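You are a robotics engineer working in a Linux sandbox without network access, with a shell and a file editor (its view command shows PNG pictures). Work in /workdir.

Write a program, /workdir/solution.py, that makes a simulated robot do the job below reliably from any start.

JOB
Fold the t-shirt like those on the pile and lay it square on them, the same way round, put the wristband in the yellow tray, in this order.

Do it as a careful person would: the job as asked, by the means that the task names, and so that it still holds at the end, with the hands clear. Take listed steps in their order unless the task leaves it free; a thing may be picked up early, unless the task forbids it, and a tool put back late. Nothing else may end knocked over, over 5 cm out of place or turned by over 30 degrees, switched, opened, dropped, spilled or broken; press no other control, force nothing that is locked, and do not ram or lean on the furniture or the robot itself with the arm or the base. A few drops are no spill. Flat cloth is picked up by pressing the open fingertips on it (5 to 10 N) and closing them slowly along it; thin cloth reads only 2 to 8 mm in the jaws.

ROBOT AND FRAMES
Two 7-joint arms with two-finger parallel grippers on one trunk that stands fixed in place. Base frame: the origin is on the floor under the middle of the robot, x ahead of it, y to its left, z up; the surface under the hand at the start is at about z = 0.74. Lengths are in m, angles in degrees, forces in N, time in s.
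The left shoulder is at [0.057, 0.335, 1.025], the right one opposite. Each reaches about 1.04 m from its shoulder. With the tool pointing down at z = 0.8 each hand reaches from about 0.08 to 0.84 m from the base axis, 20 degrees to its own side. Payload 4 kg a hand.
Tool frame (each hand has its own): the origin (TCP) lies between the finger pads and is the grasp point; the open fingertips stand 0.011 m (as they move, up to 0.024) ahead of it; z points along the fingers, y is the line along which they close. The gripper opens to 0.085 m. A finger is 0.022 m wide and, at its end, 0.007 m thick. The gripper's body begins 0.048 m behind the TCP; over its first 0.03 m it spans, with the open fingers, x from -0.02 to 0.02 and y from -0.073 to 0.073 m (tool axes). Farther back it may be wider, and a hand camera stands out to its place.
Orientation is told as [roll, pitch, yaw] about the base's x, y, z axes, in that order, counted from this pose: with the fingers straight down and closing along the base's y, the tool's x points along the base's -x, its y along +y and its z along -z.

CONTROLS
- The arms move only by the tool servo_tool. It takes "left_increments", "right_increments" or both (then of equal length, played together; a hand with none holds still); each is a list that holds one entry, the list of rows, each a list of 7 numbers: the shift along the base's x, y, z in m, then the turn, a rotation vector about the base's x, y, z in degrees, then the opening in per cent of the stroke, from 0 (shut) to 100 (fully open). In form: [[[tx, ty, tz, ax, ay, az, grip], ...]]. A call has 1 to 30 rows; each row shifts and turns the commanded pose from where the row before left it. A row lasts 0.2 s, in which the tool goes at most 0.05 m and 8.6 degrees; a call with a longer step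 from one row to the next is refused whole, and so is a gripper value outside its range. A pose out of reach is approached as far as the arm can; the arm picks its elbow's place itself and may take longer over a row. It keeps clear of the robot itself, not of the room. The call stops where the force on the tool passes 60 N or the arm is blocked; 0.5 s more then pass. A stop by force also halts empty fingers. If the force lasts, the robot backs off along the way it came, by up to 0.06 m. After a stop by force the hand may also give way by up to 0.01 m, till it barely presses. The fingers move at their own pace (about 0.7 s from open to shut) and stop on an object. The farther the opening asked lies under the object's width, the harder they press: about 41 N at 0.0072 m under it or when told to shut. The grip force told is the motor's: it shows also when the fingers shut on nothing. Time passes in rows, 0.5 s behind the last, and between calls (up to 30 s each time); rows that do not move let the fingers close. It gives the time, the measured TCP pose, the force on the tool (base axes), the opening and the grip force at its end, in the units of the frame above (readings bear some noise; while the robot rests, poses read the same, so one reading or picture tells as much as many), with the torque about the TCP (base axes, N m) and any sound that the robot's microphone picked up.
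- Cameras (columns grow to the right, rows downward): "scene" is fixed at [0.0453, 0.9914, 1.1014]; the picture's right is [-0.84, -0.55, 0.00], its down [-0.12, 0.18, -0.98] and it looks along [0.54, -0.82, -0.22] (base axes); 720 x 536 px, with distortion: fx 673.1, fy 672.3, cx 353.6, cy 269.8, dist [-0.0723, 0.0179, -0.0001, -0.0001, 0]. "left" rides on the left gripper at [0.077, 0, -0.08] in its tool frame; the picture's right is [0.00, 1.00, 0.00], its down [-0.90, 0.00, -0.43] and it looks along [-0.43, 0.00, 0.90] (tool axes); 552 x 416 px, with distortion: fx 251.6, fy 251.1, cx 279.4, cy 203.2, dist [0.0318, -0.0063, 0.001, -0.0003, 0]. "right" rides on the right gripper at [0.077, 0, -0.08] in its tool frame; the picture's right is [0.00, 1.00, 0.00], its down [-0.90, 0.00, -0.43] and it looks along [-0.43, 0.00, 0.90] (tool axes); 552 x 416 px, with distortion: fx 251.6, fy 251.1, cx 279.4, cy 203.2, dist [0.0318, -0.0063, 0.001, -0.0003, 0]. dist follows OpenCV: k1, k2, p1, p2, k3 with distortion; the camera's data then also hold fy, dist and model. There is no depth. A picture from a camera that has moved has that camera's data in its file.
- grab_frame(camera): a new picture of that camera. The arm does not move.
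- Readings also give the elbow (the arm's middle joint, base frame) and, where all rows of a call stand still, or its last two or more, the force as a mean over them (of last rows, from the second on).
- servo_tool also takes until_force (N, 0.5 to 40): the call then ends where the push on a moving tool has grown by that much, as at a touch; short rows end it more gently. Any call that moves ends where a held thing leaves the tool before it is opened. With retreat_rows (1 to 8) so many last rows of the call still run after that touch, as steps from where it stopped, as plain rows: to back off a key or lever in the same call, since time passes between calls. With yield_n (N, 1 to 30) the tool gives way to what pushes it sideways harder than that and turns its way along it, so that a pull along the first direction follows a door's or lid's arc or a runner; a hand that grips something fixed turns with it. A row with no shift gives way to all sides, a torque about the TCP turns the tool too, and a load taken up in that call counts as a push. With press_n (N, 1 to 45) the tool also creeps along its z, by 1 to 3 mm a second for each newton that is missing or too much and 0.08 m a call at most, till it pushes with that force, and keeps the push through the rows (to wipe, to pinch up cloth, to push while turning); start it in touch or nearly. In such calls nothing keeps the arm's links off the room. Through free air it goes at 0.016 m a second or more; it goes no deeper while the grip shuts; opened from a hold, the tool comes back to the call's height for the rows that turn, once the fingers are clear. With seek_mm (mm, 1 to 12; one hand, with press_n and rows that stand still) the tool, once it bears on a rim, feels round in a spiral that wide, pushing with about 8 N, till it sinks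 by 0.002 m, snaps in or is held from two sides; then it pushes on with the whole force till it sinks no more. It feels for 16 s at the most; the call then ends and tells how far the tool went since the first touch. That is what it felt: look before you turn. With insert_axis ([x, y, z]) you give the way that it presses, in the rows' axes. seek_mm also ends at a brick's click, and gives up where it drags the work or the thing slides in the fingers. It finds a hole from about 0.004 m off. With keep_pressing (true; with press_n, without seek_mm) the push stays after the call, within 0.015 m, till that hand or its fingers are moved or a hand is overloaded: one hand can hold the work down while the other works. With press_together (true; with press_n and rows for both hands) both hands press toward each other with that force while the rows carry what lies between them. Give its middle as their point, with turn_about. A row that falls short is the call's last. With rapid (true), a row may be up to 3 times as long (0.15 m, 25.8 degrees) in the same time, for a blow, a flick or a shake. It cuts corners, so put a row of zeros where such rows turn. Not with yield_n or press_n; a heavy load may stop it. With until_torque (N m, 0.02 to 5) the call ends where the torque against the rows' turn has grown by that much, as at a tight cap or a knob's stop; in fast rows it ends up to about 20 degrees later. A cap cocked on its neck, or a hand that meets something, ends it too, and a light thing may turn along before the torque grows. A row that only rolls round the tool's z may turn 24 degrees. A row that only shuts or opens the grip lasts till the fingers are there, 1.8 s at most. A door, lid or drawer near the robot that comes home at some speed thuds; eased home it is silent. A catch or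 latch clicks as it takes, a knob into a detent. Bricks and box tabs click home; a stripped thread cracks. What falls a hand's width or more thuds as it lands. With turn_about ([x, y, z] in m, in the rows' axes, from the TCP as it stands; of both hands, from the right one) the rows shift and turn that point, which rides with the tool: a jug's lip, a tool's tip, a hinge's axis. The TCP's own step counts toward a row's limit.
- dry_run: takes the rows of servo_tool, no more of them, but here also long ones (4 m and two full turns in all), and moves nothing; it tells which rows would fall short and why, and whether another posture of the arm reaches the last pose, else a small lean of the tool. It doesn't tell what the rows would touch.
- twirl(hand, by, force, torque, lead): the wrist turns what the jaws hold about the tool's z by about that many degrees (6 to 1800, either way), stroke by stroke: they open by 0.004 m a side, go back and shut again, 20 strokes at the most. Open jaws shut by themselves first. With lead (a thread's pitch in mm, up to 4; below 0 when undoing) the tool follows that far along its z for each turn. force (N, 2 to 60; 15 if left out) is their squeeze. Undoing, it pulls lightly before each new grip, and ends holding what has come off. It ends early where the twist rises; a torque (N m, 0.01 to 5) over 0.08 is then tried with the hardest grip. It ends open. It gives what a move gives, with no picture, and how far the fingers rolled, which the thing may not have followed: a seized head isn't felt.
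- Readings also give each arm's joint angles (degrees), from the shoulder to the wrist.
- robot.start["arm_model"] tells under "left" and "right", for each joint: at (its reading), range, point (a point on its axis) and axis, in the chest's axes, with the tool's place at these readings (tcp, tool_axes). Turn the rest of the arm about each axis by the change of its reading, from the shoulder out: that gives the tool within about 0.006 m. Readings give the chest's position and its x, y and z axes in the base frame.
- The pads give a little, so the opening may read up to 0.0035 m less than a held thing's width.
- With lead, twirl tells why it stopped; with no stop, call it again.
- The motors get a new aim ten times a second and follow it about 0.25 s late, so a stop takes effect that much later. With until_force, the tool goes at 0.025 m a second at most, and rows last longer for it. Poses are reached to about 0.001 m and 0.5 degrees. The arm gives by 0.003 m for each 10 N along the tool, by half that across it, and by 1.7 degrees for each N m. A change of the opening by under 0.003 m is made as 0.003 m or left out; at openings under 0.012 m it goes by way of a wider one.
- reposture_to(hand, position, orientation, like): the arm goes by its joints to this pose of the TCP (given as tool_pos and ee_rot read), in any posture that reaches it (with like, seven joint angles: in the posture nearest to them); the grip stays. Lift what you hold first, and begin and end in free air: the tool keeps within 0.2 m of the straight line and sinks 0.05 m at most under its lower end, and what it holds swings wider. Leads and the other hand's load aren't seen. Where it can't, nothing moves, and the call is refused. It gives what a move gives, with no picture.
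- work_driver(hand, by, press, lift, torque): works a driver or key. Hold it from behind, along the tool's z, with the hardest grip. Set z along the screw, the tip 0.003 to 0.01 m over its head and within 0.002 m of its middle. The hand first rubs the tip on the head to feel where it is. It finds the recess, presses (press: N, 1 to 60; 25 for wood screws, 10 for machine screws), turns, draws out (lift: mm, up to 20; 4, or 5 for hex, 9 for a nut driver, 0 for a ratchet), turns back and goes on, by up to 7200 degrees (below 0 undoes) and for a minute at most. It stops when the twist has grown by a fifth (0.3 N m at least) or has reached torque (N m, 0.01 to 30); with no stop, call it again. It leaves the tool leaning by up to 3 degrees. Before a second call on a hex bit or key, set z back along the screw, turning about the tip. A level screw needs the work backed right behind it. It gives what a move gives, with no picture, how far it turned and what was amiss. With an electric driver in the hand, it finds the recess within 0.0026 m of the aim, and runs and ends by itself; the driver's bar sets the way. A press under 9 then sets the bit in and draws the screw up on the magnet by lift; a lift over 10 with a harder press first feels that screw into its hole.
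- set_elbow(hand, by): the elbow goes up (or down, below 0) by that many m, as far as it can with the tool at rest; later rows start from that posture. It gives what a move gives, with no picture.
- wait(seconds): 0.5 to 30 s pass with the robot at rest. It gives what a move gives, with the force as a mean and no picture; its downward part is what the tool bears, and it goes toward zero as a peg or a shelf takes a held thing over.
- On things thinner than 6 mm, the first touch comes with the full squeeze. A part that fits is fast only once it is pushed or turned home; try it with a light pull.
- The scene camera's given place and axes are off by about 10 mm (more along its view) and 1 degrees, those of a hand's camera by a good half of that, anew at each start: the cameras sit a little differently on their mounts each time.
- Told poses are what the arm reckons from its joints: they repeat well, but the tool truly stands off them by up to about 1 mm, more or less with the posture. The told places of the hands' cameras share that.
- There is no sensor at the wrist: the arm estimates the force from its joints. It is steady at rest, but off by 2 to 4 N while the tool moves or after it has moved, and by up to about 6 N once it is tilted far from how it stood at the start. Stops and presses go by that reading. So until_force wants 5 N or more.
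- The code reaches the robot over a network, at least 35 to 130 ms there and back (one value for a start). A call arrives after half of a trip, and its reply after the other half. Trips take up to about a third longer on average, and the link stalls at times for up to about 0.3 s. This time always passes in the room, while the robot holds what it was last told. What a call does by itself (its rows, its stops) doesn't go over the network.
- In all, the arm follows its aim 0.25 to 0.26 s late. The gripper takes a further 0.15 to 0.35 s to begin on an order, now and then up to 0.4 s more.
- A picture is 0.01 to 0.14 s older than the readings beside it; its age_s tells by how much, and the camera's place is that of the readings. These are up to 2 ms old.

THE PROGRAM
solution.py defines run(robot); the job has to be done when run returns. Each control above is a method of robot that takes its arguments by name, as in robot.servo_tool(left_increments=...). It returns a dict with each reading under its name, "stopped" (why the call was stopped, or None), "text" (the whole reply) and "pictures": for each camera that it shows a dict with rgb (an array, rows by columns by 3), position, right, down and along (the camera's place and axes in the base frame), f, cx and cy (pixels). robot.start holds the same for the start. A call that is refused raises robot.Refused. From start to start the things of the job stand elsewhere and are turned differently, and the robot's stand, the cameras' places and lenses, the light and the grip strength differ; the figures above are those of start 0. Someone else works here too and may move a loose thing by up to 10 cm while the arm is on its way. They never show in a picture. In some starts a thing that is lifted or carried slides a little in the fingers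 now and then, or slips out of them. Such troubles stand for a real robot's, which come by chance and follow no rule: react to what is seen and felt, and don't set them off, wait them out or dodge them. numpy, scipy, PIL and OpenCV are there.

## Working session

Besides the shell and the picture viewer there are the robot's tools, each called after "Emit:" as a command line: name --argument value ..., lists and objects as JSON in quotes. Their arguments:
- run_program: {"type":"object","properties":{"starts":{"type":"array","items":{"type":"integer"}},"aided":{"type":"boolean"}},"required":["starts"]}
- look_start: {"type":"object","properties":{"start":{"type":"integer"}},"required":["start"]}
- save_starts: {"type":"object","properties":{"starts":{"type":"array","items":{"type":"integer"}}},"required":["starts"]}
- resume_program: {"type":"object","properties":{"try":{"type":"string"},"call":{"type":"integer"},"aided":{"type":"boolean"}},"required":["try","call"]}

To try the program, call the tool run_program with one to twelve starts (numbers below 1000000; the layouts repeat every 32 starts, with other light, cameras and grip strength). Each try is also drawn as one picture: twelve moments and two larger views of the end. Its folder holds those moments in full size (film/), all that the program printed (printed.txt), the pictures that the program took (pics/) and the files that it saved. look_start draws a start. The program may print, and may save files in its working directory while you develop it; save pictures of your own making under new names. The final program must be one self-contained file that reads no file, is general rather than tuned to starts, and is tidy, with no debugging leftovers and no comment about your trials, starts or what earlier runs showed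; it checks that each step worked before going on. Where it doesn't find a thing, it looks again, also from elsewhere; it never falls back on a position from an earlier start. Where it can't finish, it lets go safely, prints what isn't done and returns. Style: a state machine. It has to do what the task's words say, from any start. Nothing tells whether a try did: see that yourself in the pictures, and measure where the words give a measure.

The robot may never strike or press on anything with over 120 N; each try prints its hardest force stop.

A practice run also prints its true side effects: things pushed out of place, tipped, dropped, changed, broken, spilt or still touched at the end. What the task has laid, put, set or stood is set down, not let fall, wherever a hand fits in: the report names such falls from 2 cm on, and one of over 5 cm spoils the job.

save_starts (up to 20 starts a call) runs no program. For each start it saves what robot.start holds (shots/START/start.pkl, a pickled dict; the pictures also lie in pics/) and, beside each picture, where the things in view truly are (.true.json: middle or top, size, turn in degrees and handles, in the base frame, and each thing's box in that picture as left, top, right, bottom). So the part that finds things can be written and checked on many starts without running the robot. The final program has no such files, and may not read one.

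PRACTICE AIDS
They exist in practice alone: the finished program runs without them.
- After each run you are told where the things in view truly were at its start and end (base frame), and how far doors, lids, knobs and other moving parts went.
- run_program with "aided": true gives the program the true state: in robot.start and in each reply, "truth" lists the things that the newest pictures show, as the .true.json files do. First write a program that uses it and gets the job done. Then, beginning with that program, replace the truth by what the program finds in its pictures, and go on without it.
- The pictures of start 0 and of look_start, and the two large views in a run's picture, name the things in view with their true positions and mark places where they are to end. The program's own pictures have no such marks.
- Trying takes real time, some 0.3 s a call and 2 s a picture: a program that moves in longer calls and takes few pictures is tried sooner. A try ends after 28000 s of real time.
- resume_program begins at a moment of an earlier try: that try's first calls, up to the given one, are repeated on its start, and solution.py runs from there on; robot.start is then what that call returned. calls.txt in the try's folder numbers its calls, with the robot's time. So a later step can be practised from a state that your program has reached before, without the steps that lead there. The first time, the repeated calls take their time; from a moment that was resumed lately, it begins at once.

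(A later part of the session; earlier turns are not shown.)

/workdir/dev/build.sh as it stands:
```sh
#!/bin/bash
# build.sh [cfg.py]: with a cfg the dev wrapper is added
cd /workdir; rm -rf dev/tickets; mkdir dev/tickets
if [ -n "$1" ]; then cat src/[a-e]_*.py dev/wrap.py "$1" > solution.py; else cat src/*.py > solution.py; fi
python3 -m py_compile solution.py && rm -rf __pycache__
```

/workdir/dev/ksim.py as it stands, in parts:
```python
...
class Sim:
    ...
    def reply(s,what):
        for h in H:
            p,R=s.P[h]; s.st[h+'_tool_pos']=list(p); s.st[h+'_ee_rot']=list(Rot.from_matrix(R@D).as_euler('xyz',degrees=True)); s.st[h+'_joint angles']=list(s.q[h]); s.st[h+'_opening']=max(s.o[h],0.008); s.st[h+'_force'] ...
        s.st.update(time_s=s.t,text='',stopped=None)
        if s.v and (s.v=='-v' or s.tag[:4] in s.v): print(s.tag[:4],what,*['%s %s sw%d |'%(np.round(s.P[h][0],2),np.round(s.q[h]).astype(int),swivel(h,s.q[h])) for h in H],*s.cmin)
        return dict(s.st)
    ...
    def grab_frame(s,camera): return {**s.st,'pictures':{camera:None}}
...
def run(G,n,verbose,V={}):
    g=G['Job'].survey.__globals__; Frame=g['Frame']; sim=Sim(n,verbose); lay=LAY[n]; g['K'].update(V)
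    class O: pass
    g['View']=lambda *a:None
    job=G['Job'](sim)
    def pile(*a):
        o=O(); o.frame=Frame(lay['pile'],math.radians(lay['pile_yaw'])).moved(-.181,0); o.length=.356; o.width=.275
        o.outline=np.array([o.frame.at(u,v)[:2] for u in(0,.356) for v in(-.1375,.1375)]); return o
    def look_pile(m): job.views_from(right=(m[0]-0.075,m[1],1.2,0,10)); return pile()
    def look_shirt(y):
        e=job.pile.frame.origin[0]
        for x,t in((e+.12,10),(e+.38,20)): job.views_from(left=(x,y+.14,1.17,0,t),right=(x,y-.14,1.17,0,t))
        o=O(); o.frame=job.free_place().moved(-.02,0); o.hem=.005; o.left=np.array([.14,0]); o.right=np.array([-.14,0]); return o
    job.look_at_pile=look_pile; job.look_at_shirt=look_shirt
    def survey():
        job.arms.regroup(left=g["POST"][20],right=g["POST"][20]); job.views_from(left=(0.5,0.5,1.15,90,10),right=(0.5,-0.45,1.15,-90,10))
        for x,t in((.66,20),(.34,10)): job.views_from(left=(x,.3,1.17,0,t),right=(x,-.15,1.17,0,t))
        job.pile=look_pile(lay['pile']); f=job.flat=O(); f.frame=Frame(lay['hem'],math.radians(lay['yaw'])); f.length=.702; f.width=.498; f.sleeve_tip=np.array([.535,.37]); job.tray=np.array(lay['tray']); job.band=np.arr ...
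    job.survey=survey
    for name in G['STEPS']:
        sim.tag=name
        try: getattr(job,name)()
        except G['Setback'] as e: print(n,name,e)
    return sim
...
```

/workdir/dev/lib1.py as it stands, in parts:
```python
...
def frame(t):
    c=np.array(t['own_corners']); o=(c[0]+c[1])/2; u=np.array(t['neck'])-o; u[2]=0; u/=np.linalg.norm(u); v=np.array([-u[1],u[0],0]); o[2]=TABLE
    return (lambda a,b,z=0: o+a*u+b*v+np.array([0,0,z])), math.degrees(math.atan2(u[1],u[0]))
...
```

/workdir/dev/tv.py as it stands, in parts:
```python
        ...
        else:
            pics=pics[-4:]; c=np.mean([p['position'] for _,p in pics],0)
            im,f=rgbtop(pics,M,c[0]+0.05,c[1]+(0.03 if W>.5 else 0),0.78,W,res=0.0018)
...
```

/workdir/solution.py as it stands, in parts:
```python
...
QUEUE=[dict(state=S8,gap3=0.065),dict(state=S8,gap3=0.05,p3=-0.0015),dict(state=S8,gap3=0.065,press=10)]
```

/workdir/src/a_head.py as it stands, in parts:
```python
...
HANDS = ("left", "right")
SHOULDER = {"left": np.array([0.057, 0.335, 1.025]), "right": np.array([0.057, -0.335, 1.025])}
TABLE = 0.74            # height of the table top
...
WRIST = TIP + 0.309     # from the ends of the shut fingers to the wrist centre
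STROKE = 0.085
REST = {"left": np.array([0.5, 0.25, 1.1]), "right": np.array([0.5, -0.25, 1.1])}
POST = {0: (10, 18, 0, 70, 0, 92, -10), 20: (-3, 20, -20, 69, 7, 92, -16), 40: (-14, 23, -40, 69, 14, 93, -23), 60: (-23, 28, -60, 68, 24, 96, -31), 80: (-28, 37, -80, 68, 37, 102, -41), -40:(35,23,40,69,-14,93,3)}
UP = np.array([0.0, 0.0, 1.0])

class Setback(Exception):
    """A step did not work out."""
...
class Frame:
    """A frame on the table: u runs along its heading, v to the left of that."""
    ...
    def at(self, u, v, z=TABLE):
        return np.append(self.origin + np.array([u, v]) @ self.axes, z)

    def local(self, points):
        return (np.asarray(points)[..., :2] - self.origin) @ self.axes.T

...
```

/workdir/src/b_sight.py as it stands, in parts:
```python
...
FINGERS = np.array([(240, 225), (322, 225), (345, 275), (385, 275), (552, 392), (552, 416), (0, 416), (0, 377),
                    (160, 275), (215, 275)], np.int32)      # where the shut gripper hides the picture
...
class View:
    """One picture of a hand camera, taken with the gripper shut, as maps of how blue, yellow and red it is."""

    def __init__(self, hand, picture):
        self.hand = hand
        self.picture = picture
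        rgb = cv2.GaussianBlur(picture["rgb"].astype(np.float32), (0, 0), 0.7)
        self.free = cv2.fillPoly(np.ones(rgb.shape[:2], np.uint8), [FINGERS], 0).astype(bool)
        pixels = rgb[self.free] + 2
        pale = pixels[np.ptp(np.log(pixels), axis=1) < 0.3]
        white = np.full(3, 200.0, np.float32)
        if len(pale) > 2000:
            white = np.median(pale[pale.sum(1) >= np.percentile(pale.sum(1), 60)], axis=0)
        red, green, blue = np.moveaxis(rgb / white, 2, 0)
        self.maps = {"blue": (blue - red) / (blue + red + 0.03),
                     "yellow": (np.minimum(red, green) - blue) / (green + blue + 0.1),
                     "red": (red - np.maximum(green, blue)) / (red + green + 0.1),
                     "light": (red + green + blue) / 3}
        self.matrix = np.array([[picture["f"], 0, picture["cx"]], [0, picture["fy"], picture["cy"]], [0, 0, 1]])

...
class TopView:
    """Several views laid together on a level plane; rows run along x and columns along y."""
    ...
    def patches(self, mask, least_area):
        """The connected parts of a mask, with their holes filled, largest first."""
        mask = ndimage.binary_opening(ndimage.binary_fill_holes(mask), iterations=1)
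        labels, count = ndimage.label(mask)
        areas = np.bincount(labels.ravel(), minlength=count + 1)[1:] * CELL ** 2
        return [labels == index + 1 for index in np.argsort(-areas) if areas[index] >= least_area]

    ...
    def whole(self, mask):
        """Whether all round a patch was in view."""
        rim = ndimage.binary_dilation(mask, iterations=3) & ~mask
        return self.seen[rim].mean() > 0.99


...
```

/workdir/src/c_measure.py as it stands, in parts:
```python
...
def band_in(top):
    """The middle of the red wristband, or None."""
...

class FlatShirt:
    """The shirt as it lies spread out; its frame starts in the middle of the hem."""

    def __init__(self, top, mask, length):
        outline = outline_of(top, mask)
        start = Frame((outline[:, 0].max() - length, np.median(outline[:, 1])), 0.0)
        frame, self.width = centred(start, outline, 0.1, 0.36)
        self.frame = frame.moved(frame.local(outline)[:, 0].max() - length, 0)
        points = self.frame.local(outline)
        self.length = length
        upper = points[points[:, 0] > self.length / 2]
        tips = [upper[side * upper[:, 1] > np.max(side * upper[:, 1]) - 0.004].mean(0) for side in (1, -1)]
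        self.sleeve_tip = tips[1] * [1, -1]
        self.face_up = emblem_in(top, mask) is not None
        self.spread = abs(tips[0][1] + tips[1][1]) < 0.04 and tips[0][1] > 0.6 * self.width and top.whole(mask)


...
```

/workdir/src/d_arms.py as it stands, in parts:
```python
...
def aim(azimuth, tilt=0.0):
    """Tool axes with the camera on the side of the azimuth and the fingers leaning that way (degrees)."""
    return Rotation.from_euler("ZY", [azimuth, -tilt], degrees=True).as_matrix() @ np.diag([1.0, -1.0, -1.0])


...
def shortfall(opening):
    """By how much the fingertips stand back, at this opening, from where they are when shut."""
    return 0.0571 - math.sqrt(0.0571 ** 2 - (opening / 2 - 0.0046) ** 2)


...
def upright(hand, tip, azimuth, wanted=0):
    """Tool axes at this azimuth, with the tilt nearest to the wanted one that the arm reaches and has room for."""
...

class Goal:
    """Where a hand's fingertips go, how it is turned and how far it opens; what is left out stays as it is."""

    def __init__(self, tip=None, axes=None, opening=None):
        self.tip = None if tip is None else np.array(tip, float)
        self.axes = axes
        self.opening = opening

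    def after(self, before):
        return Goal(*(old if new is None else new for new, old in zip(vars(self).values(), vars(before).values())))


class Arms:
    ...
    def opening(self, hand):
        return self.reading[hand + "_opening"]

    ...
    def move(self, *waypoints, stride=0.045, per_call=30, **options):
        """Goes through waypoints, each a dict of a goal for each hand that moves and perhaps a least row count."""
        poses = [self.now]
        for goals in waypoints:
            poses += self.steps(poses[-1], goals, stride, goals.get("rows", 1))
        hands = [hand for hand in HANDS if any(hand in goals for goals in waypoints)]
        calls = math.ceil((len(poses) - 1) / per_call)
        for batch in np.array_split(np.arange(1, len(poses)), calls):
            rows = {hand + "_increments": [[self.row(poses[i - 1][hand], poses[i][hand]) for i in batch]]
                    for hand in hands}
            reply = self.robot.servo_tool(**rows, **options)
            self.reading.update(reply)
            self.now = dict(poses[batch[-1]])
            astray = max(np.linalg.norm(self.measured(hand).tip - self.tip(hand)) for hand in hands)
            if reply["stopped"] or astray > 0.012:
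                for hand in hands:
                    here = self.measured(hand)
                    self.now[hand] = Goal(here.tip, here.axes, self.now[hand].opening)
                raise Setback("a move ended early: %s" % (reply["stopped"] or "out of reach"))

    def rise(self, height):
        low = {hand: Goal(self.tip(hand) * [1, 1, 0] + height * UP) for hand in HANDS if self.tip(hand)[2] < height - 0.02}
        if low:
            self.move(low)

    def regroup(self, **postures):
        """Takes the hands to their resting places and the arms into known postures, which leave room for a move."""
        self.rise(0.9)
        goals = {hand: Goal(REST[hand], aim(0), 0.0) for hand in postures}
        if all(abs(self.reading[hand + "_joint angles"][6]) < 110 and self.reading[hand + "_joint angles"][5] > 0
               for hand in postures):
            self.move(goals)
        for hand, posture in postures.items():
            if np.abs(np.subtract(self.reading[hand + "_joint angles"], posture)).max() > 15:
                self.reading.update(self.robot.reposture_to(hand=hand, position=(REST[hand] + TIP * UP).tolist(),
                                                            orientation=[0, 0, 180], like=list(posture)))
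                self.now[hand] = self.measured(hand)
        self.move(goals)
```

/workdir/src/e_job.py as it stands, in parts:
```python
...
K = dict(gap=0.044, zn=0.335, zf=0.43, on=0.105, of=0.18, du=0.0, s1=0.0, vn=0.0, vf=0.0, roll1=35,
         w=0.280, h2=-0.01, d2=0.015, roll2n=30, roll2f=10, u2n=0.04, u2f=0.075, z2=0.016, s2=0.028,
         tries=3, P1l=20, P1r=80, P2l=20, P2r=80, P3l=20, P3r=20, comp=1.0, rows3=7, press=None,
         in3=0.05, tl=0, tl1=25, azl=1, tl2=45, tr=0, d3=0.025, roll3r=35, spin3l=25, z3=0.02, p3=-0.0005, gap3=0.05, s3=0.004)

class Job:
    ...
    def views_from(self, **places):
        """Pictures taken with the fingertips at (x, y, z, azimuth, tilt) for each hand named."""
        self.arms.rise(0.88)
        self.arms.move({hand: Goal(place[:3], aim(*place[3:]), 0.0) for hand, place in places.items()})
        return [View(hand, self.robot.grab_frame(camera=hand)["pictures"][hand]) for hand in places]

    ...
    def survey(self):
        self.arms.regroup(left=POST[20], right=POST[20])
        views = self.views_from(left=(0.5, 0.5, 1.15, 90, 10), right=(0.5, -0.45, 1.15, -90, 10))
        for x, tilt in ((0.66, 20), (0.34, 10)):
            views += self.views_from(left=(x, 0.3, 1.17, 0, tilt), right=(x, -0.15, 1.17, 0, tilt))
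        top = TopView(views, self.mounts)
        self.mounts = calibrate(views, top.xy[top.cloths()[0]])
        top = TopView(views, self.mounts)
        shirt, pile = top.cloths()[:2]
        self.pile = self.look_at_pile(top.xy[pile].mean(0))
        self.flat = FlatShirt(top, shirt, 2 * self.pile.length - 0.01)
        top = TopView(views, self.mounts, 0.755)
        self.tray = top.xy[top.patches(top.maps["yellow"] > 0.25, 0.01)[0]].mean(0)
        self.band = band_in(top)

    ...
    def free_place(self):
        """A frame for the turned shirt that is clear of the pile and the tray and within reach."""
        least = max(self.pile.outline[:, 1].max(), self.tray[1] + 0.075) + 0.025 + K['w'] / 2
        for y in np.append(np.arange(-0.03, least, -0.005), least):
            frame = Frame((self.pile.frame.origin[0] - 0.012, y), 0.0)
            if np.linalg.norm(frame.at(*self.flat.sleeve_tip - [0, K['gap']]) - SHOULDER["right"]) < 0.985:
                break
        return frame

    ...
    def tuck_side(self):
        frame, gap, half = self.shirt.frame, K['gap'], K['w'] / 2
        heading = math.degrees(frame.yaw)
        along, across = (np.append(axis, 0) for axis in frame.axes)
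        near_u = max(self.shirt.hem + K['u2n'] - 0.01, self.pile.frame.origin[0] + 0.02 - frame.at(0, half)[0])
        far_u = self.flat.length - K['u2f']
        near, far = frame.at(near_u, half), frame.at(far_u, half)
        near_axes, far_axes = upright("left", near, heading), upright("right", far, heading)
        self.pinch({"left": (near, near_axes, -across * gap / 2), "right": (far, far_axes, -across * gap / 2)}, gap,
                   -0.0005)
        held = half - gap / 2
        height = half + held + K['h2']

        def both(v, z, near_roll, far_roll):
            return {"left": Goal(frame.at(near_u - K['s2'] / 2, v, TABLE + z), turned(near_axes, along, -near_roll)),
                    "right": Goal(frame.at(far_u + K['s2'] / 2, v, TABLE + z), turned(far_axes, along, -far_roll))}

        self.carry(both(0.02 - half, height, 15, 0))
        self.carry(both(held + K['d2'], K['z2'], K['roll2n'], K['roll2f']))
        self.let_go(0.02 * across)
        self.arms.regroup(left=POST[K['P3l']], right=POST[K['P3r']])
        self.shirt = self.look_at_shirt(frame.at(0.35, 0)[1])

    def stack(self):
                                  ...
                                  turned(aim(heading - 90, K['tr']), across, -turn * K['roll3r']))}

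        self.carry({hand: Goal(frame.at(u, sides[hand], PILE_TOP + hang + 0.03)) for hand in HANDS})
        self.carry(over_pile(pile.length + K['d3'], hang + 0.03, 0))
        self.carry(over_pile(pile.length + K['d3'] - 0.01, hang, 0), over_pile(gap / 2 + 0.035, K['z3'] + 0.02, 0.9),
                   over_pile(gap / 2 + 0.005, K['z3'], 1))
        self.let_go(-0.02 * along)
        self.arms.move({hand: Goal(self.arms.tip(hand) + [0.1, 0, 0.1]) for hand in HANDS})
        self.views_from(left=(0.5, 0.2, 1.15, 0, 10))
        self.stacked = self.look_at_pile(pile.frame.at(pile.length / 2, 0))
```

View /workdir/view/a.png

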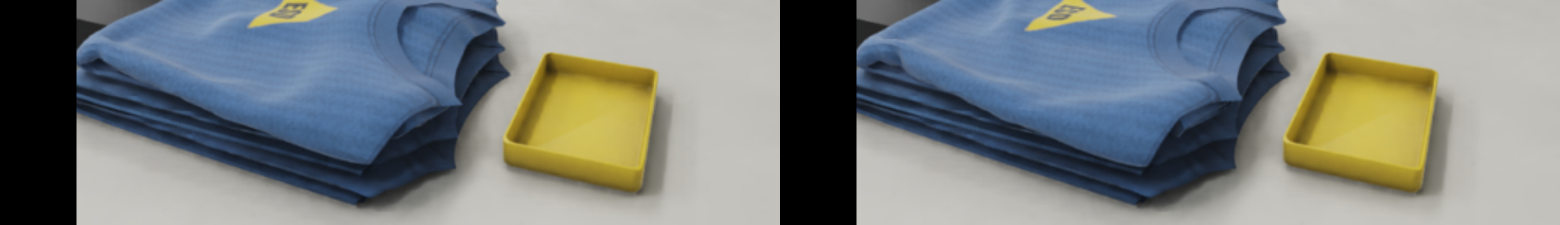

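```bash
cd /workdir
python3 - <<'E'
p='src/b_sight.py'; s=open(p).read()
s=s.replace('''    """One picture of a hand camera, taken with the gripper shut, as maps of how blue, yellow and red it is."""

    def __init__(self, hand, picture):''','''    """One picture of a hand camera, as maps of how blue, yellow, red and light it is."""

    def __init__(self, hand, picture, shut=True):''')
s=s.replace('''        self.free = cv2.fillPoly(np.ones(rgb.shape[:2], np.uint8), [FINGERS], 0).astype(bool)
''','''        self.free = cv2.fillPoly(np.ones(rgb.shape[:2], np.uint8), [FINGERS] if shut else [], 0).astype(bool)
''')
open(p,'w').write(s)
p='src/c_measure.py'; s=open(p).read()
s=s.replace('''class FlatShirt:''','''def tray_in(top):
    """The frame of the yellow tray, in its middle and heading across its short side, or None."""
    for patch in top.patches(top.maps["yellow"] > 0.25, 0.012):
        middle, sides, angle = cv2.minAreaRect(top.xy[patch].astype(np.float32))
        if max(sides) < 0.19 and top.whole(patch):
            heading = angle if sides[0] < sides[1] else angle + 90
            return Frame(middle, math.radians((heading + 90) % 180 - 90))
    return None


class FlatShirt:''')
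open(p,'w').write(s)
p='src/d_arms.py'; s=open(p).read()
s=s.replace('''    def rise(self''','''    def feel(self, hand, tip, force):
        """Goes slowly toward a point, but only until the hand touches something."""
        try:
            self.move({hand: Goal(tip)}, stride=0.005, until_force=force)
        except Setback:
            pass

    def rise(self''')
s=s.replace('''            if reply["stopped"] or astray > 0.012:''','''            if reply["stopped"] or astray > (0.004 if "until_force" in options else 0.012):''')
open(p,'w').write(s)
p='src/e_job.py'; s=open(p).read()
s=s.replace('''        self.tray = top.xy[top.patches(top.maps["yellow"] > 0.25, 0.01)[0]].mean(0)
''','''        self.tray = tray_in(top)
''').replace("self.tray[1] + 0.075","self.tray.origin[1] + 0.075")
s=s.replace('''        self.views_from(left=(0.5, 0.2, 1.15, 0, 10))
''','''        self.arms.regroup(left=POST[20], right=POST[20])
''')
s=s.replace("gap3=0.05,","gap3=0.065, t2n=0.0, t2f=0.0,")
s=s.rstrip()+'''

    # ------------------------------------------------------------------ the wristband

    def small_things(self, hand):
        """A top view at the height of the wristband and the tray, from where the hand is."""
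        picture = self.robot.grab_frame(camera=hand)["pictures"][hand]
        return TopView([View(hand, picture, self.arms.opening(hand) < 0.01)], self.mounts, TABLE + 0.012)

    def search(self, finder, name, last_seen):
        """Looks for a thing where it was last seen, then all over the table."""
        spots = [] if last_seen is None else [last_seen]
        spots += [(x, y) for y in (0.55, 0.15, -0.2, -0.55) for x in (0.7, 0.4)]
        for x, y in spots:
            hand = "left" if y > 0 else "right"
            self.arms.regroup(**{other: POST[20] for other in HANDS if other != hand})
            azimuth = azimuth_of(hand, (x, y))
            tip = np.array([x, y, 1.1]) - 0.1 * aim(azimuth)[:, 0]
            self.views_from(**{hand: (*tip, azimuth, 15)})
            found = finder(self.small_things(hand))
            if found is not None:
                return found
        raise Setback("the %s is nowhere to be seen" % name)

    def find_band(self):
        self.tray = self.search(tray_in, "yellow tray", self.tray and self.tray.origin)
        self.band = self.search(band_in, "wristband", self.band)

    def take_band(self):
        arms = self.arms
        hand = self.holder = "left" if self.band[1] > RELAY[1] + 0.13 else "right"
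        end = np.append(RELAY if hand == "left" else self.tray.origin, TABLE)
        spot = np.append(self.band, TABLE)
        self.lean = max(lean_for(hand, spot), lean_for(hand, end)) + 5
        axes = aim(azimuth_of(hand, spot), self.lean)
        depth = UP * (0.004 + 0.011 * abs(axes[2, 0])) + shortfall(BAND) * axes[:, 2]
        arms.regroup(**{other: POST[20] for other in HANDS if other != hand})
        for distance in (0.14, 0.05):
            for _ in range(4):
                arms.move({hand: Goal(np.append(self.band, TABLE) + depth - distance * axes[:, 2], axes, STROKE)})
                band = band_in(self.small_things(hand))
                if band is None:
                    raise Setback("the wristband is not under the hand")
                shift, self.band = np.linalg.norm(band - self.band), band
                if shift < 0.01:
                    break
        grasp = np.append(self.band, TABLE) + depth
        arms.move({hand: Goal(grasp + 0.025 * UP)})
        arms.feel(hand, grasp, 8)
        if arms.tip(hand)[2] > grasp[2] + 0.005:
            raise Setback("a finger has landed on something")
        arms.move({"rows": 4, hand: Goal(None, None, BAND - 0.011)}, {"rows": 2, hand: Goal()})
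        self.grip_height = arms.tip(hand)[2] - TABLE
        self.carry_band(np.append(self.band, TABLE + 0.015))

    def carry_band(self, *bottoms, azimuth=None):
        """Takes the underside of the held wristband through these points."""
        arms, hand = self.arms, self.holder
        for bottom in bottoms:
            axes = aim(azimuth_of(hand, bottom) if azimuth is None else azimuth, self.lean)
            arms.move({hand: Goal(bottom + self.grip_height * UP, axes)}, stride=0.03)
            if arms.opening(hand) < BAND - 0.009:
                raise Setback("the wristband is not in the fingers")

    def set_band_down(self, spot):
        arms, hand = self.arms, self.holder
        arms.feel(hand, spot + (self.grip_height - 0.0015) * UP, 6)
        arms.move({"rows": 3, hand: Goal(None, None, BAND + 0.016)}, {hand: Goal()},
                  {hand: Goal(arms.tip(hand) + 0.14 * UP)})
        self.band = spot[:2]

    def relay_band(self):
        self.carry_band(np.append(RELAY, TABLE + 0.015))
        self.set_band_down(np.append(RELAY, TABLE))

    def put_band(self):
        over = TABLE + 0.038
        self.carry_band(np.append(self.band, over), np.append(self.tray.origin + [0, 0.2], over))
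        for _ in range(3):
            self.carry_band(np.append(self.tray.origin, over), azimuth=np.clip(math.degrees(self.tray.yaw), -40, 40))
            tray = self.small_things(self.holder)
            break
        self.set_band_down(np.append(self.tray.origin, TABLE + 0.004))
        top = self.small_things(self.holder)
        tray, band = tray_in(top), band_in(top)
        print("band in tray", None if tray is None or band is None else tray.local(band))

    def band_steps(self):
        self.find_band()
        self.take_band()
        if self.holder == "left":
            self.relay_band()
            self.take_band()
        self.put_band()
        self.arms.regroup(left=POST[20], right=POST[20])


'''
# taper of the second fold
s=s.replace('''        near, far = frame.at(near_u, half), frame.at(far_u, half)
''','''        near, far = frame.at(near_u, half + K['t2n']), frame.at(far_u, half + K['t2f'])
''')
s=s.replace('''Goal(frame.at(near_u - K['s2'] / 2, v, TABLE + z), turned''','''Goal(frame.at(near_u - K['s2'] / 2, v + K['t2n'] * (z < 0.1), TABLE + z + K['t2n'] * (z > 0.1)), turned''')
s=s.replace('''Goal(frame.at(far_u + K['s2'] / 2, v, TABLE + z), turned''','''Goal(frame.at(far_u + K['s2'] / 2, v + K['t2f'] * (z < 0.1), TABLE + z + K['t2f'] * (z > 0.1)), turned''')
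open(p,'w').write(s)
p='src/d_arms.py'; s=open(p).read()
s=s.replace('''class Goal:''','''def azimuth_of(hand, point):
    """The direction from the hand's shoulder to a point."""
    return math.degrees(math.atan2(point[1] - SHOULDER[hand][1], point[0] - SHOULDER[hand][0]))


def lean_for(hand, tip):
    """How far the fingers have to lean away from the shoulder to reach a point."""
    return math.degrees(math.asin(upright(hand, tip, azimuth_of(hand, tip))[2, 0]))


class Goal:''')
s=s.replace('''        self.rise(0.9)
        goals = {hand: Goal(REST[hand], aim(0), 0.0) for hand in postures}
''','''        goals = {hand: Goal(REST[hand], aim(0), 0.0) for hand in postures}
        self.rise(0.9)
''')
open(p,'w').write(s)
p='src/a_head.py'; s=open(p).read()
s=s.replace('''STROKE = 0.085
''','''STROKE = 0.085
BAND = 0.055            # width of the wristband
RELAY = np.array([0.56, 0.0])       # where the wristband is passed from one hand to the other
''')
open(p,'w').write(s)
E
python3 - <<'E'
import re
p='/workdir/dev/ksim.py'; s=open(p).read()
s=s.replace("job.tray=np.array(lay['tray'])","job.tray=Frame(lay['tray'],0.)")
s=s.replace("    job.survey=survey\n","    job.survey=survey; job.small_things=lambda h:None; g['tray_in']=lambda t:job.tray; g['band_in']=lambda t:job.band; g['print']=lambda *a:None\n")
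s=s.replace("max(s.o[h],0.008)","(.055 if .04<s.o[h]<.05 and s.tag[:4]=='band' else max(s.o[h],0.007))")
open(p,'w').write(s)
E
cat > dev/cfg.py <<'E'
STEPS=('survey','turn_over','tuck_side','stack','band_steps')
T=dict(t2n=0.002,t2f=-0.008)
def VARIANT(n): return {0:dict(T,vn=0.02,vf=-0.02), 13:dict(T,vn=0.03,vf=-0.03,in3=0.06), 4:dict(T,vn=0.015,vf=-0.03,in3=0.065,tl1=10,tl2=35), 25:dict(T,vn=0.02,vf=-0.02,zf=0.41,gap3=0.072,in3=0.06,spin3l=0), 30:dict(T,vn=0.02,vf=-0.02,zn=.35,zf=0.41,in3=0.07,tr=-12), 12:dict(T,vn=0.0,vf=-0.025,in3=0.055,tr=-12,s3=0.012)}[n%32]
E
dev/build.sh dev/cfg.py; python3 dev/ksim.py 0 3 4 6 12 13 16 25 30 | cut -d'|' -f4,5;  python3 dev/ksim.py -band 13 | cut -c1-170
```

```text
 stac 0.03 c-w lim 6r6 j6 0 | band 0.18 w-w lim 19r6 j6 42
 stac 0.03 c-w lim 8r6 j6 2 | band 0.18 w-w lim 20r6 j6 37
 stac 0.03 c-w lim 6r6 j6 -13 | band 0.18 w-w lim 20r6 j6 25
 stac 0.03 c-w lim 8r6 j6 12 | band 0.18 w-w lim 18r6 j6 41
 stac 0.03 c-w lim 7l6 j6 -18 | band 0.18 w-w lim 20r6 j6 35
 stac 0.03 c-w lim 8r6 j6 0 | band 0.18 w-w lim 20r6 j6 41
 stac 0.03 c-w lim 5r6 j6 -5 | band 0.18 w-w lim 18r6 j6 16
 stac 0.03 c-w lim 8l6 j6 -21 | band 0.18 w-w lim 18r6 j6 39
 stac 0.03 c-w lim 6l6 j6 10 | band 0.18 w-w lim 18r6 j6 39
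band  1 [0.5  0.25 1.12] [ -7  21 -26  69   9  92 -18] sw12 | [ 0.39 -0.48  1.22] [-35   2  -6  72  -5  97  28] sw0 | 0.574 upper upper
band  1 [0.5  0.25 1.12] [ -7  21 -26  69   9  92 -18] sw12 | [ 0.39 -0.48  1.22] [-35   2  -6  72  -5  97  28] sw0 | 0.574 upper upper
band  7 [0.5  0.25 1.12] [ -7  21 -26  69   9  92 -18] sw12 | [ 0.64 -0.44  1.12] [-16  28 -10  57   5  80  -2] sw6 | 0.574 upper upper
band  6 [0.5  0.25 1.12] [ -7  21 -26  69   9  92 -18] sw12 | [ 0.5  -0.25  1.12] [  0  19 -16  69   5  92 -15] sw7 | 0.41 fore fore
band  1 [0.5  0.25 1.12] [ -7  21 -26  69   9  92 -18] sw12 | [ 0.5  -0.25  1.12] [  0  19 -16  69   5  92 -15] sw7 | 0.41 fore fore
band  5 [0.56 0.42 1.12] [-25  16 -20  76   7  74  -5] sw8 | [ 0.5  -0.25  1.12] [  0  19 -16  69   5  92 -15] sw7 | 0.443 fore fore
band  1 [0.56 0.42 1.12] [-25  16 -20  76   7  74  -5] sw8 | [ 0.5  -0.25  1.12] [  0  19 -16  69   5  92 -15] sw7 | 0.57 fore fore
band  1 [0.56 0.42 1.12] [-25  16 -20  76   7  74  -5] sw8 | [ 0.5  -0.25  1.12] [  0  19 -16  69   5  92 -15] sw7 | 0.57 fore fore
band  6 [0.65 0.44 0.9 ] [-19  43 -17  71  13  62  -8] sw12 | [ 0.5  -0.25  1.12] [  0  19 -16  69   5  92 -15] sw7 | 0.573 fore wrist
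band  2 [0.65 0.44 0.81] [-19  50 -15  75  15  52 -10] sw12 | [ 0.5  -0.25  1.12] [  0  19 -16  69   5  92 -15] sw7 | 0.574 upper upper
band  1 [0.66 0.44 0.79] [-18  53 -15  75  15  49 -10] sw12 | [ 0.5  -0.25  1.12] [  0  19 -16  69   5  92 -15] sw7 | 0.574 upper upper
band  5 [0.66 0.44 0.76] [-18  55 -14  75  16  47 -10] sw12 | [ 0.5  -0.25  1.12] [  0  19 -16  69   5  92 -15] sw7 | 0.574 upper upper
band  6 [0.66 0.44 0.76] [-18  55 -14  75  16  47 -10] sw12 | [ 0.5  -0.25  1.12] [  0  19 -16  69   5  92 -15] sw7 | 0.574 upper upper
band  1 [0.66 0.44 0.78] [-18  54 -14  75  16  48 -10] sw12 | [ 0.5  -0.25  1.12] [  0  19 -16  69   5  92 -15] sw7 | 0.574 upper upper
band 16 [0.56 0.   0.78] [ 22  54 -22  78  24  48 -16] sw18 | [ 0.5  -0.25  1.12] [  0  19 -16  69   5  92 -15] sw7 | 0.201 fore fing
band  4 [0.56 0.   0.76] [ 22  55 -21  78  24  46 -17] sw18 | [ 0.5  -0.25  1.12] [  0  19 -16  69   5  92 -15] sw7 | 0.202 fore fing
band  8 [0.56 0.   0.9 ] [ 21  45 -25  71  20  63 -13] sw19 | [ 0.5  -0.25  1.12] [  0  19 -16  69   5  92 -15] sw7 | 0.178 wrist wrist
band  1 [0.56 0.   0.92] [ 21  44 -25  69  19  66 -12] sw19 | [ 0.5  -0.25  1.12] [  0  19 -16  69   5  92 -15] sw7 | 0.177 wrist wrist
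band  8 [0.5  0.25 1.12] [ -3  20 -20  69   7  92 -16] sw9 | [ 0.5  -0.25  1.12] [  0  19 -16  69   5  92 -15] sw7 | 0.204 wrist wrist
band  1 [0.5  0.25 1.12] [ -3  20 -20  69   7  92 -16] sw9 | [ 0.5  -0.25  1.12] [  0  19 -16  69   5  92 -15] sw7 | 0.41 fore fore
band  8 [0.5  0.25 1.12] [ -3  20 -20  69   7  92 -16] sw9 | [ 0.55 -0.01  0.9 ] [ 22  43 -22  74  17  62 -12] sw16 | 0.183 wrist wrist
band  2 [0.5  0.25 1.12] [ -3  20 -20  69   7  92 -16] sw9 | [ 0.55 -0.    0.81] [ 23  50 -20  78  20  51 -14] sw16 | 0.185 wrist fore
band  1 [0.5  0.25 1.12] [ -3  20 -20  69   7  92 -16] sw9 | [ 0.56 -0.    0.79] [ 23  52 -19  77  20  49 -14] sw16 | 0.199 wrist fore
band  5 [0.5  0.25 1.12] [ -3  20 -20  69   7  92 -16] sw9 | [ 0.56 -0.    0.76] [ 23  54 -18  78  21  46 -15] sw15 | 0.2 fing fore
band  6 [0.5  0.25 1.12] [ -3  20 -20  69   7  92 -16] sw9 | [ 0.56 -0.    0.76] [ 23  54 -18  78  21  46 -15] sw15 | 0.203 fing fore
band  1 [0.5  0.25 1.12] [ -3  20 -20  69   7  92 -16] sw9 | [ 0.56 -0.    0.78] [ 23  53 -19  78  21  47 -14] sw16 | 0.201 fing fore
band  1 [0.5  0.25 1.12] [ -3  20 -20  69   7  92 -16] sw9 | [ 0.56 -0.    0.8 ] [ 23  51 -20  77  20  50 -14] sw16 | 0.194 wrist fore
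band 11 [0.5  0.25 1.12] [ -3  20 -20  69   7  92 -16] sw9 | [ 0.74 -0.26  0.8 ] [  0  62 -15  51  15  64  -7] sw14 | 0.218 wrist fore
band  7 [0.5  0.25 1.12] [ -3  20 -20  69   7  92 -16] sw9 | [ 0.74 -0.46  0.8 ] [-16  64 -15  47  14  66   5] sw14 | 0.486 wrist fore
band  8 [0.5  0.25 1.12] [ -3  20 -20  69   7  92 -16] sw9 | [ 0.74 -0.46  0.77] [-16  66 -15  49  14  62   5] sw14 | 0.574 upper upper
band  8 [0.5  0.25 1.12] [ -3  20 -20  69   7  92 -16] sw9 | [ 0.74 -0.46  0.91] [-16  59 -16  38  13  79   6] sw15 | 0.574 upper upper
band  9 [0.5  0.25 1.12] [ -3  20 -20  69   7  92 -16] sw9 | [ 0.5  -0.25  1.12] [ -3  20 -21  69   7  92 -16] sw10 | 0.41 fore fore
band  1 [0.5  0.25 1.12] [ -3  20 -20  69   7  92 -16] sw9 | [ 0.5  -0.25  1.12] [ -3  20 -21  69   7  92 -16] sw10 | 0.41 fore fore
13 t155 surv 0.24 c-w lim 18r6 j6 73 | turn 0.05 w-u lim 11l4 j6 9 | tuck 0.10 w-u lim 8l4 j6 -10 | stac 0.03 c-w lim 8r6 j6 0 | band 0.18 w-w lim 20r6 j6 41
```

Emit:
run_program --starts '[0,13,4,25,30,12]'

```text
start 0: the program ran to its end; ended at 181 s after 108 calls; force stops 0; side effects: esd strap is still touched; picture: runs/016_start0/film.png
truly, at the start (base frame, m): blue antistatic t-shirt middle [0.6, 0.02, 0.742], its own corners (two of the hem, then the upper outer ends) [[0.233, -0.229, 0.742], [0.233, 0.269, 0.741], [0.783, 0.382, 0.742], [0.782, -0.342, 0.741]], the middle of its top edge [0.913, 0.02, 0.742], 100% lying open; wristband middle [0.669, 0.464, 0.75], turned -173.0 degrees; yellow tray top [0.695, -0.46, 0.744], turned -90.0 degrees; folded blue t-shirt middle [0.427, -0.516, 0.769], turned -89.0 degrees; yellow tray middle [0.695, -0.46, 0.752], turned -90.0 degrees
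truly, at the end (base frame, m): blue antistatic t-shirt middle [0.414, -0.517, 0.793], its own corners (two of the hem, then the upper outer ends) [[0.545, -0.484, 0.793], [0.593, -0.572, 0.787], [0.492, -0.534, 0.784], [0.505, -0.533, 0.798]], the middle of its top edge [0.577, -0.509, 0.788], 25% lying open; wristband middle [0.562, -0.003, 0.764], turned 145.0 degrees
turn_over [ 0.207 -0.036] -2.4 hem 0.011 L [0.249 0.249] R [-0.128 -0.132]
tuck_side [ 0.213 -0.014] -3.2 hem 0.009 L [0.135 0.123] R [-0.135 -0.132]
stack u [-0.008  0.008] v [-0.012  0.015] emblem [-0.006 -0.001]
band_steps SETBACK the wristband is not in the fingers

start 13: the program ran to its end; ended at 167 s after 94 calls; force stops 0; side effects: esd strap is still touched; picture: runs/016_start13/film.png
truly, at the start (base frame, m): blue antistatic t-shirt middle [0.675, 0.065, 0.742], its own corners (two of the hem, then the upper outer ends) [[0.297, -0.167, 0.742], [0.32, 0.33, 0.742], [0.873, 0.418, 0.742], [0.841, -0.304, 0.741]], the middle of its top edge [0.984, 0.052, 0.742], 100% lying open; wristband middle [0.66, 0.443, 0.75], turned -77.0 degrees; yellow tray top [0.745, -0.46, 0.744], turned -90.0 degrees; folded blue t-shirt middle [0.476, -0.484, 0.769], turned -87.0 degrees; folded blue t-shirt middle [0.493, -0.488, 0.749], turned -90.0 degrees; yellow tray middle [0.745, -0.46, 0.752], turned -90.0 degrees
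truly, at the end (base frame, m): blue antistatic t-shirt middle [0.473, -0.485, 0.794], its own corners (two of the hem, then the upper outer ends) [[0.62, -0.456, 0.79], [0.619, -0.537, 0.785], [0.575, -0.469, 0.797], [0.564, -0.501, 0.796]], the middle of its top edge [0.641, -0.449, 0.787], 26% lying open; wristband middle [0.659, 0.442, 0.763], turned -77.0 degrees; folded blue t-shirt middle [0.476, -0.484, 0.769], turned -87.0 degrees; folded blue t-shirt middle [0.493, -0.488, 0.749], turned -90.0 degrees
turn_over [ 0.261 -0.102] -3.9 hem 0.011 L [0.25  0.249] R [-0.124 -0.129]
tuck_side [ 0.251 -0.074] -8.1 hem 0.014 L [0.125 0.135] R [-0.127 -0.115]
stack u [-0.001  0.017] v [-0.01   0.031] emblem [-0.002  0.005]
band_steps SETBACK the wristband is not in the fingers

start 4: the program ran to its end; ended at 168 s after 97 calls; force stops 0; side effects: esd strap is still touched; picture: runs/016_start4/film.png
truly, at the start (base frame, m): blue antistatic t-shirt middle [0.56, 0.155, 0.741], its own corners (two of the hem, then the upper outer ends) [[0.213, -0.075, 0.697], [0.217, 0.414, 0.716], [0.756, 0.51, 0.741], [0.727, -0.214, 0.741]], the middle of its top edge [0.872, 0.143, 0.742], 100% lying open; wristband middle [0.468, 0.57, 0.75], turned -70.0 degrees; yellow tray top [0.695, -0.36, 0.744], turned -90.0 degrees; folded blue t-shirt middle [0.429, -0.406, 0.769], turned -87.0 degrees; folded blue t-shirt middle [0.446, -0.41, 0.749], turned -90.0 degrees
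truly, at the end (base frame, m): blue antistatic t-shirt middle [0.416, -0.405, 0.794], its own corners (two of the hem, then the upper outer ends) [[0.572, -0.324, 0.789], [0.594, -0.472, 0.789], [0.502, -0.42, 0.784], [0.482, -0.44, 0.804]], the middle of its top edge [0.579, -0.371, 0.789], 26% lying open; wristband middle [0.562, -0.002, 0.764], turned -135.0 degrees; yellow tray top [0.695, -0.36, 0.744], turned -90.0 degrees; yellow tray middle [0.695, -0.36, 0.752], turned -90.0 degrees; folded blue t-shirt middle [0.429, -0.406, 0.769], turned -87.0 degrees; folded blue t-shirt middle [0.446, -0.41, 0.749], turned -90.0 degrees
turn_over [ 0.211 -0.042] -3.2 hem 0.017 L [0.248 0.253] R [-0.14  -0.122]
tuck_side [ 0.217 -0.035] -2.4 hem 0.005 L [0.142 0.125] R [-0.14  -0.131]
stack u [-0.008  0.007] v [-0.006  0.021] emblem [-0.009  0.01 ]
band_steps SETBACK the wristband is not in the fingers

start 25: the program ran to its end; ended at 190 s after 108 calls; force stops 0; side effects: esd strap is still touched; picture: runs/016_start25/film.png
truly, at the start (base frame, m): blue antistatic t-shirt middle [0.539, 0.206, 0.742], its own corners (two of the hem, then the upper outer ends) [[0.181, -0.055, 0.742], [0.168, 0.441, 0.731], [0.705, 0.571, 0.752], [0.733, -0.148, 0.741]], the middle of its top edge [0.852, 0.218, 0.742], 100% lying open; wristband middle [0.711, 0.605, 0.75], turned -44.0 degrees; yellow tray top [0.645, -0.31, 0.744], turned -90.0 degrees; folded blue t-shirt middle [0.377, -0.366, 0.769], turned -89.0 degrees; folded blue t-shirt middle [0.395, -0.373, 0.749], turned -91.0 degrees
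truly, at the end (base frame, m): blue antistatic t-shirt middle [0.367, -0.368, 0.796], its own corners (two of the hem, then the upper outer ends) [[0.489, -0.332, 0.794], [0.548, -0.429, 0.781], [0.438, -0.378, 0.807], [0.455, -0.364, 0.824]], the middle of its top edge [0.537, -0.366, 0.796], 24% lying open; wristband middle [0.556, 0.003, 0.764], turned -99.0 degrees; yellow tray middle [0.645, -0.31, 0.752], turned -90.0 degrees; folded blue t-shirt middle [0.377, -0.366, 0.769], turned -89.0 degrees; folded blue t-shirt middle [0.395, -0.373, 0.749], turned -91.0 degrees
turn_over [ 0.155 -0.021] -2.9 hem 0.010 L [0.248 0.252] R [-0.131 -0.122]
tuck_side [ 0.161 -0.002] -3.2 hem 0.004 L [0.135 0.13 ] R [-0.138 -0.127]
stack u [-0.01   0.008] v [-0.008  0.004] emblem [-0.001 -0.007]
band_steps SETBACK the wristband is not in the fingers

start 30: the program ran to its end; ended at 211 s after 116 calls; force stops 0; side effects: none; picture: runs/016_start30/film.png
truly, at the start (base frame, m): blue antistatic t-shirt middle [0.6, -0.03, 0.742], its own corners (two of the hem, then the upper outer ends) [[0.233, -0.279, 0.742], [0.233, 0.219, 0.741], [0.783, 0.332, 0.742], [0.782, -0.392, 0.741]], the middle of its top edge [0.913, -0.03, 0.742], 100% lying open; wristband middle [0.627, 0.408, 0.75], turned 15.0 degrees; yellow tray top [0.695, -0.51, 0.744], turned -90.0 degrees; folded blue t-shirt middle [0.423, -0.58, 0.769], turned -89.0 degrees; yellow tray middle [0.695, -0.51, 0.752], turned -90.0 degrees; folded blue t-shirt middle [0.441, -0.586, 0.749], turned -91.0 degrees
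truly, at the end (base frame, m): blue antistatic t-shirt middle [0.412, -0.579, 0.794], its own corners (two of the hem, then the upper outer ends) [[0.554, -0.546, 0.794], [0.602, -0.648, 0.781], [0.488, -0.584, 0.804], [0.484, -0.607, 0.806]], the middle of its top edge [0.573, -0.553, 0.784], 25% lying open; wristband middle [0.697, -0.512, 0.754], turned -60.0 degrees; yellow tray top [0.695, -0.51, 0.744], turned -90.0 degrees
turn_over [ 0.194 -0.019] -3.5 hem 0.027 L [0.247 0.253] R [-0.131 -0.118]
tuck_side [ 0.202 -0.004] -3.9 hem 0.019 L [0.134 0.124] R [-0.136 -0.123]
stack u [-0.007  0.006] v [-0.007  0.017] emblem [-0.007  0.008]
band in tray [ 0.004 -0.004]
band_steps

start 12: the program ran to its end; ended at 192 s after 116 calls; force stops 0; side effects: none; picture: runs/016_start12/film.png
truly, at the start (base frame, m): blue antistatic t-shirt middle [0.6, 0.17, 0.742], its own corners (two of the hem, then the upper outer ends) [[0.233, -0.079, 0.742], [0.233, 0.419, 0.741], [0.783, 0.532, 0.742], [0.782, -0.192, 0.741]], the middle of its top edge [0.913, 0.17, 0.742], 100% lying open; wristband middle [0.617, 0.714, 0.75], turned 97.0 degrees; yellow tray top [0.695, -0.31, 0.744], turned -90.0 degrees; folded blue t-shirt middle [0.426, -0.344, 0.769], turned -89.0 degrees; folded blue t-shirt middle [0.444, -0.351, 0.749], turned -92.0 degrees
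truly, at the end (base frame, m): blue antistatic t-shirt middle [0.413, -0.341, 0.792], its own corners (two of the hem, then the upper outer ends) [[0.572, -0.273, 0.784], [0.578, -0.394, 0.782], [0.495, -0.346, 0.784], [0.488, -0.369, 0.795]], the middle of its top edge [0.577, -0.322, 0.782], 26% lying open; wristband middle [0.698, -0.308, 0.754], turned -1.0 degrees; yellow tray top [0.695, -0.31, 0.744], turned -90.0 degrees; folded blue t-shirt middle [0.426, -0.344, 0.769], turned -89.0 degrees; folded blue t-shirt middle [0.444, -0.351, 0.749], turned -92.0 degrees; yellow tray middle [0.695, -0.31, 0.752], turned -90.0 degrees
turn_over [ 0.211 -0.043] -1.4 hem 0.005 L [0.249 0.25 ] R [-0.126 -0.132]
tuck_side [ 0.209 -0.028] -1.5 hem 0.005 L [0.134 0.125] R [-0.133 -0.133]
stack u [-0.011  0.004] v [-0.008  0.028] emblem [-0.011  0.007]
band in tray [0.005 0.004]
band_steps
```

```bash
cd /workdir; sed -i "s/pics=pics\[-4:\]; c=/pics=pics[-4:]; c=/" dev/tv.py; python3 dev/tv.py view/a.png tuck_side,stack 016_start{0,13,4,25,30,12}; for s in 0 13 30; do echo $s; grep -A1 'band_steps n=' runs/016_start$s/trace.txt | grep -v '^--' | paste - - | awk '{print $3,$(NF-15),$(NF-14),$(NF-13),$0}' | grep -E "o 0.0[45]" | sed -E 's/.*(#[0-9]+)\/[0-9]+ band_steps (n=[0-9]+) t=[0-9.]+ wall=[0-9]+/\1 \2/' | cut -c1-130; done; tail -n 3 runs/016_start30/trace.txt | head -1
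```

```text
0
#82 n=6  	     l [0.6677, 0.4561, 0.766] F [-1.6, -0.8, 5.3] o 0.0462 [-18  56 -12  73  14  48  -9]
#83 n=1  	     l [0.666, 0.4562, 0.7787] F [-0.3, -0.2, 0.3] o 0.0462 [-18  55 -12  72  14  49  -8]
#84 n=16  	     l [0.5586, 0.0003, 0.7792] F [1.4, -0.7, 1.8] o 0.0462 [ 23  53 -19  78  22  47 -15]
#85 n=4  	     l [0.5586, -0.0001, 0.7659] F [0.8, 0.1, 4.7] o 0.0462 [ 23  54 -19  79  22  45 -16]
#96 n=6  	     r [0.5577, -0.0073, 0.7646] F [1.4, -0.6, 2.1] o 0.0455 [ 24  54 -16  80  19  44 -13]
#97 n=1  	     r [0.5569, -0.008, 0.7784] F [0.8, 1.5, -1.2] o 0.0455 [ 24  52 -17  79  18  46 -13]
13
#82 n=6  	     l [0.6559, 0.4417, 0.7666] F [0.2, 1.5, 0.5] o 0.0458 [-17  54 -12  76  13  46  -8]
#83 n=1  	     l [0.6556, 0.4421, 0.7798] F [-0.4, 1.2, -2.3] o 0.0455 [-17  53 -12  76  13  47  -8]
30
#81 n=6  	     l [0.6214, 0.4054, 0.766] F [-0.3, 0.2, 1.3] o 0.0468 [-14  50 -11  86  14  40 -10]
#82 n=1  	     l [0.621, 0.406, 0.7799] F [-0.8, 1.6, -2.4] o 0.0464 [-14  49 -12  86  13  42 -10]
#83 n=14  	     l [0.5579, 0.001, 0.7799] F [0.8, 0.1, -1.2] o 0.0464 [ 24  53 -19  78  21  47 -14]
#84 n=4 stopped in row 4 (left hand): the force on the tool changed by as much as was asked; the commanded pose now lies on the ro
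#94 n=6  	     r [0.5611, -0.0009, 0.7651] F [0.1, -0.3, 2.8] o 0.0451 [ 21  56 -24  77  27  48 -18]
#95 n=1  	     r [0.5611, -0.0014, 0.7785] F [1.4, 1.0, -0.5] o 0.046 [ 21  54 -24  77  26  49 -18]
#96 n=1  	     r [0.5608, -0.0008, 0.8021] F [1.0, 0.4, -1.4] o 0.046 [ 20  52 -25  76  25  52 -17]
#97 n=12  	     r [0.6942, -0.3111, 0.8018] F [0.2, 1.5, -0.7] o 0.046 [ -8  56 -20  67  20  56 -12]
#98 n=7  	     r [0.6943, -0.5111, 0.8012] F [0.6, 1.1, -1.0] o 0.046 [-26  59 -22  59  20  60   6]
#100 n=8  	     r [0.6948, -0.5114, 0.7691] F [0.0, 0.9, 4.3] o 0.046 [-25  62 -21  60  20  56   5]
     l [0.5002, 0.2495, 1.1244] F [-0.2, -0.5, -0.1] o 0.0 [  1  19 -14  69   4  92 -14]
```

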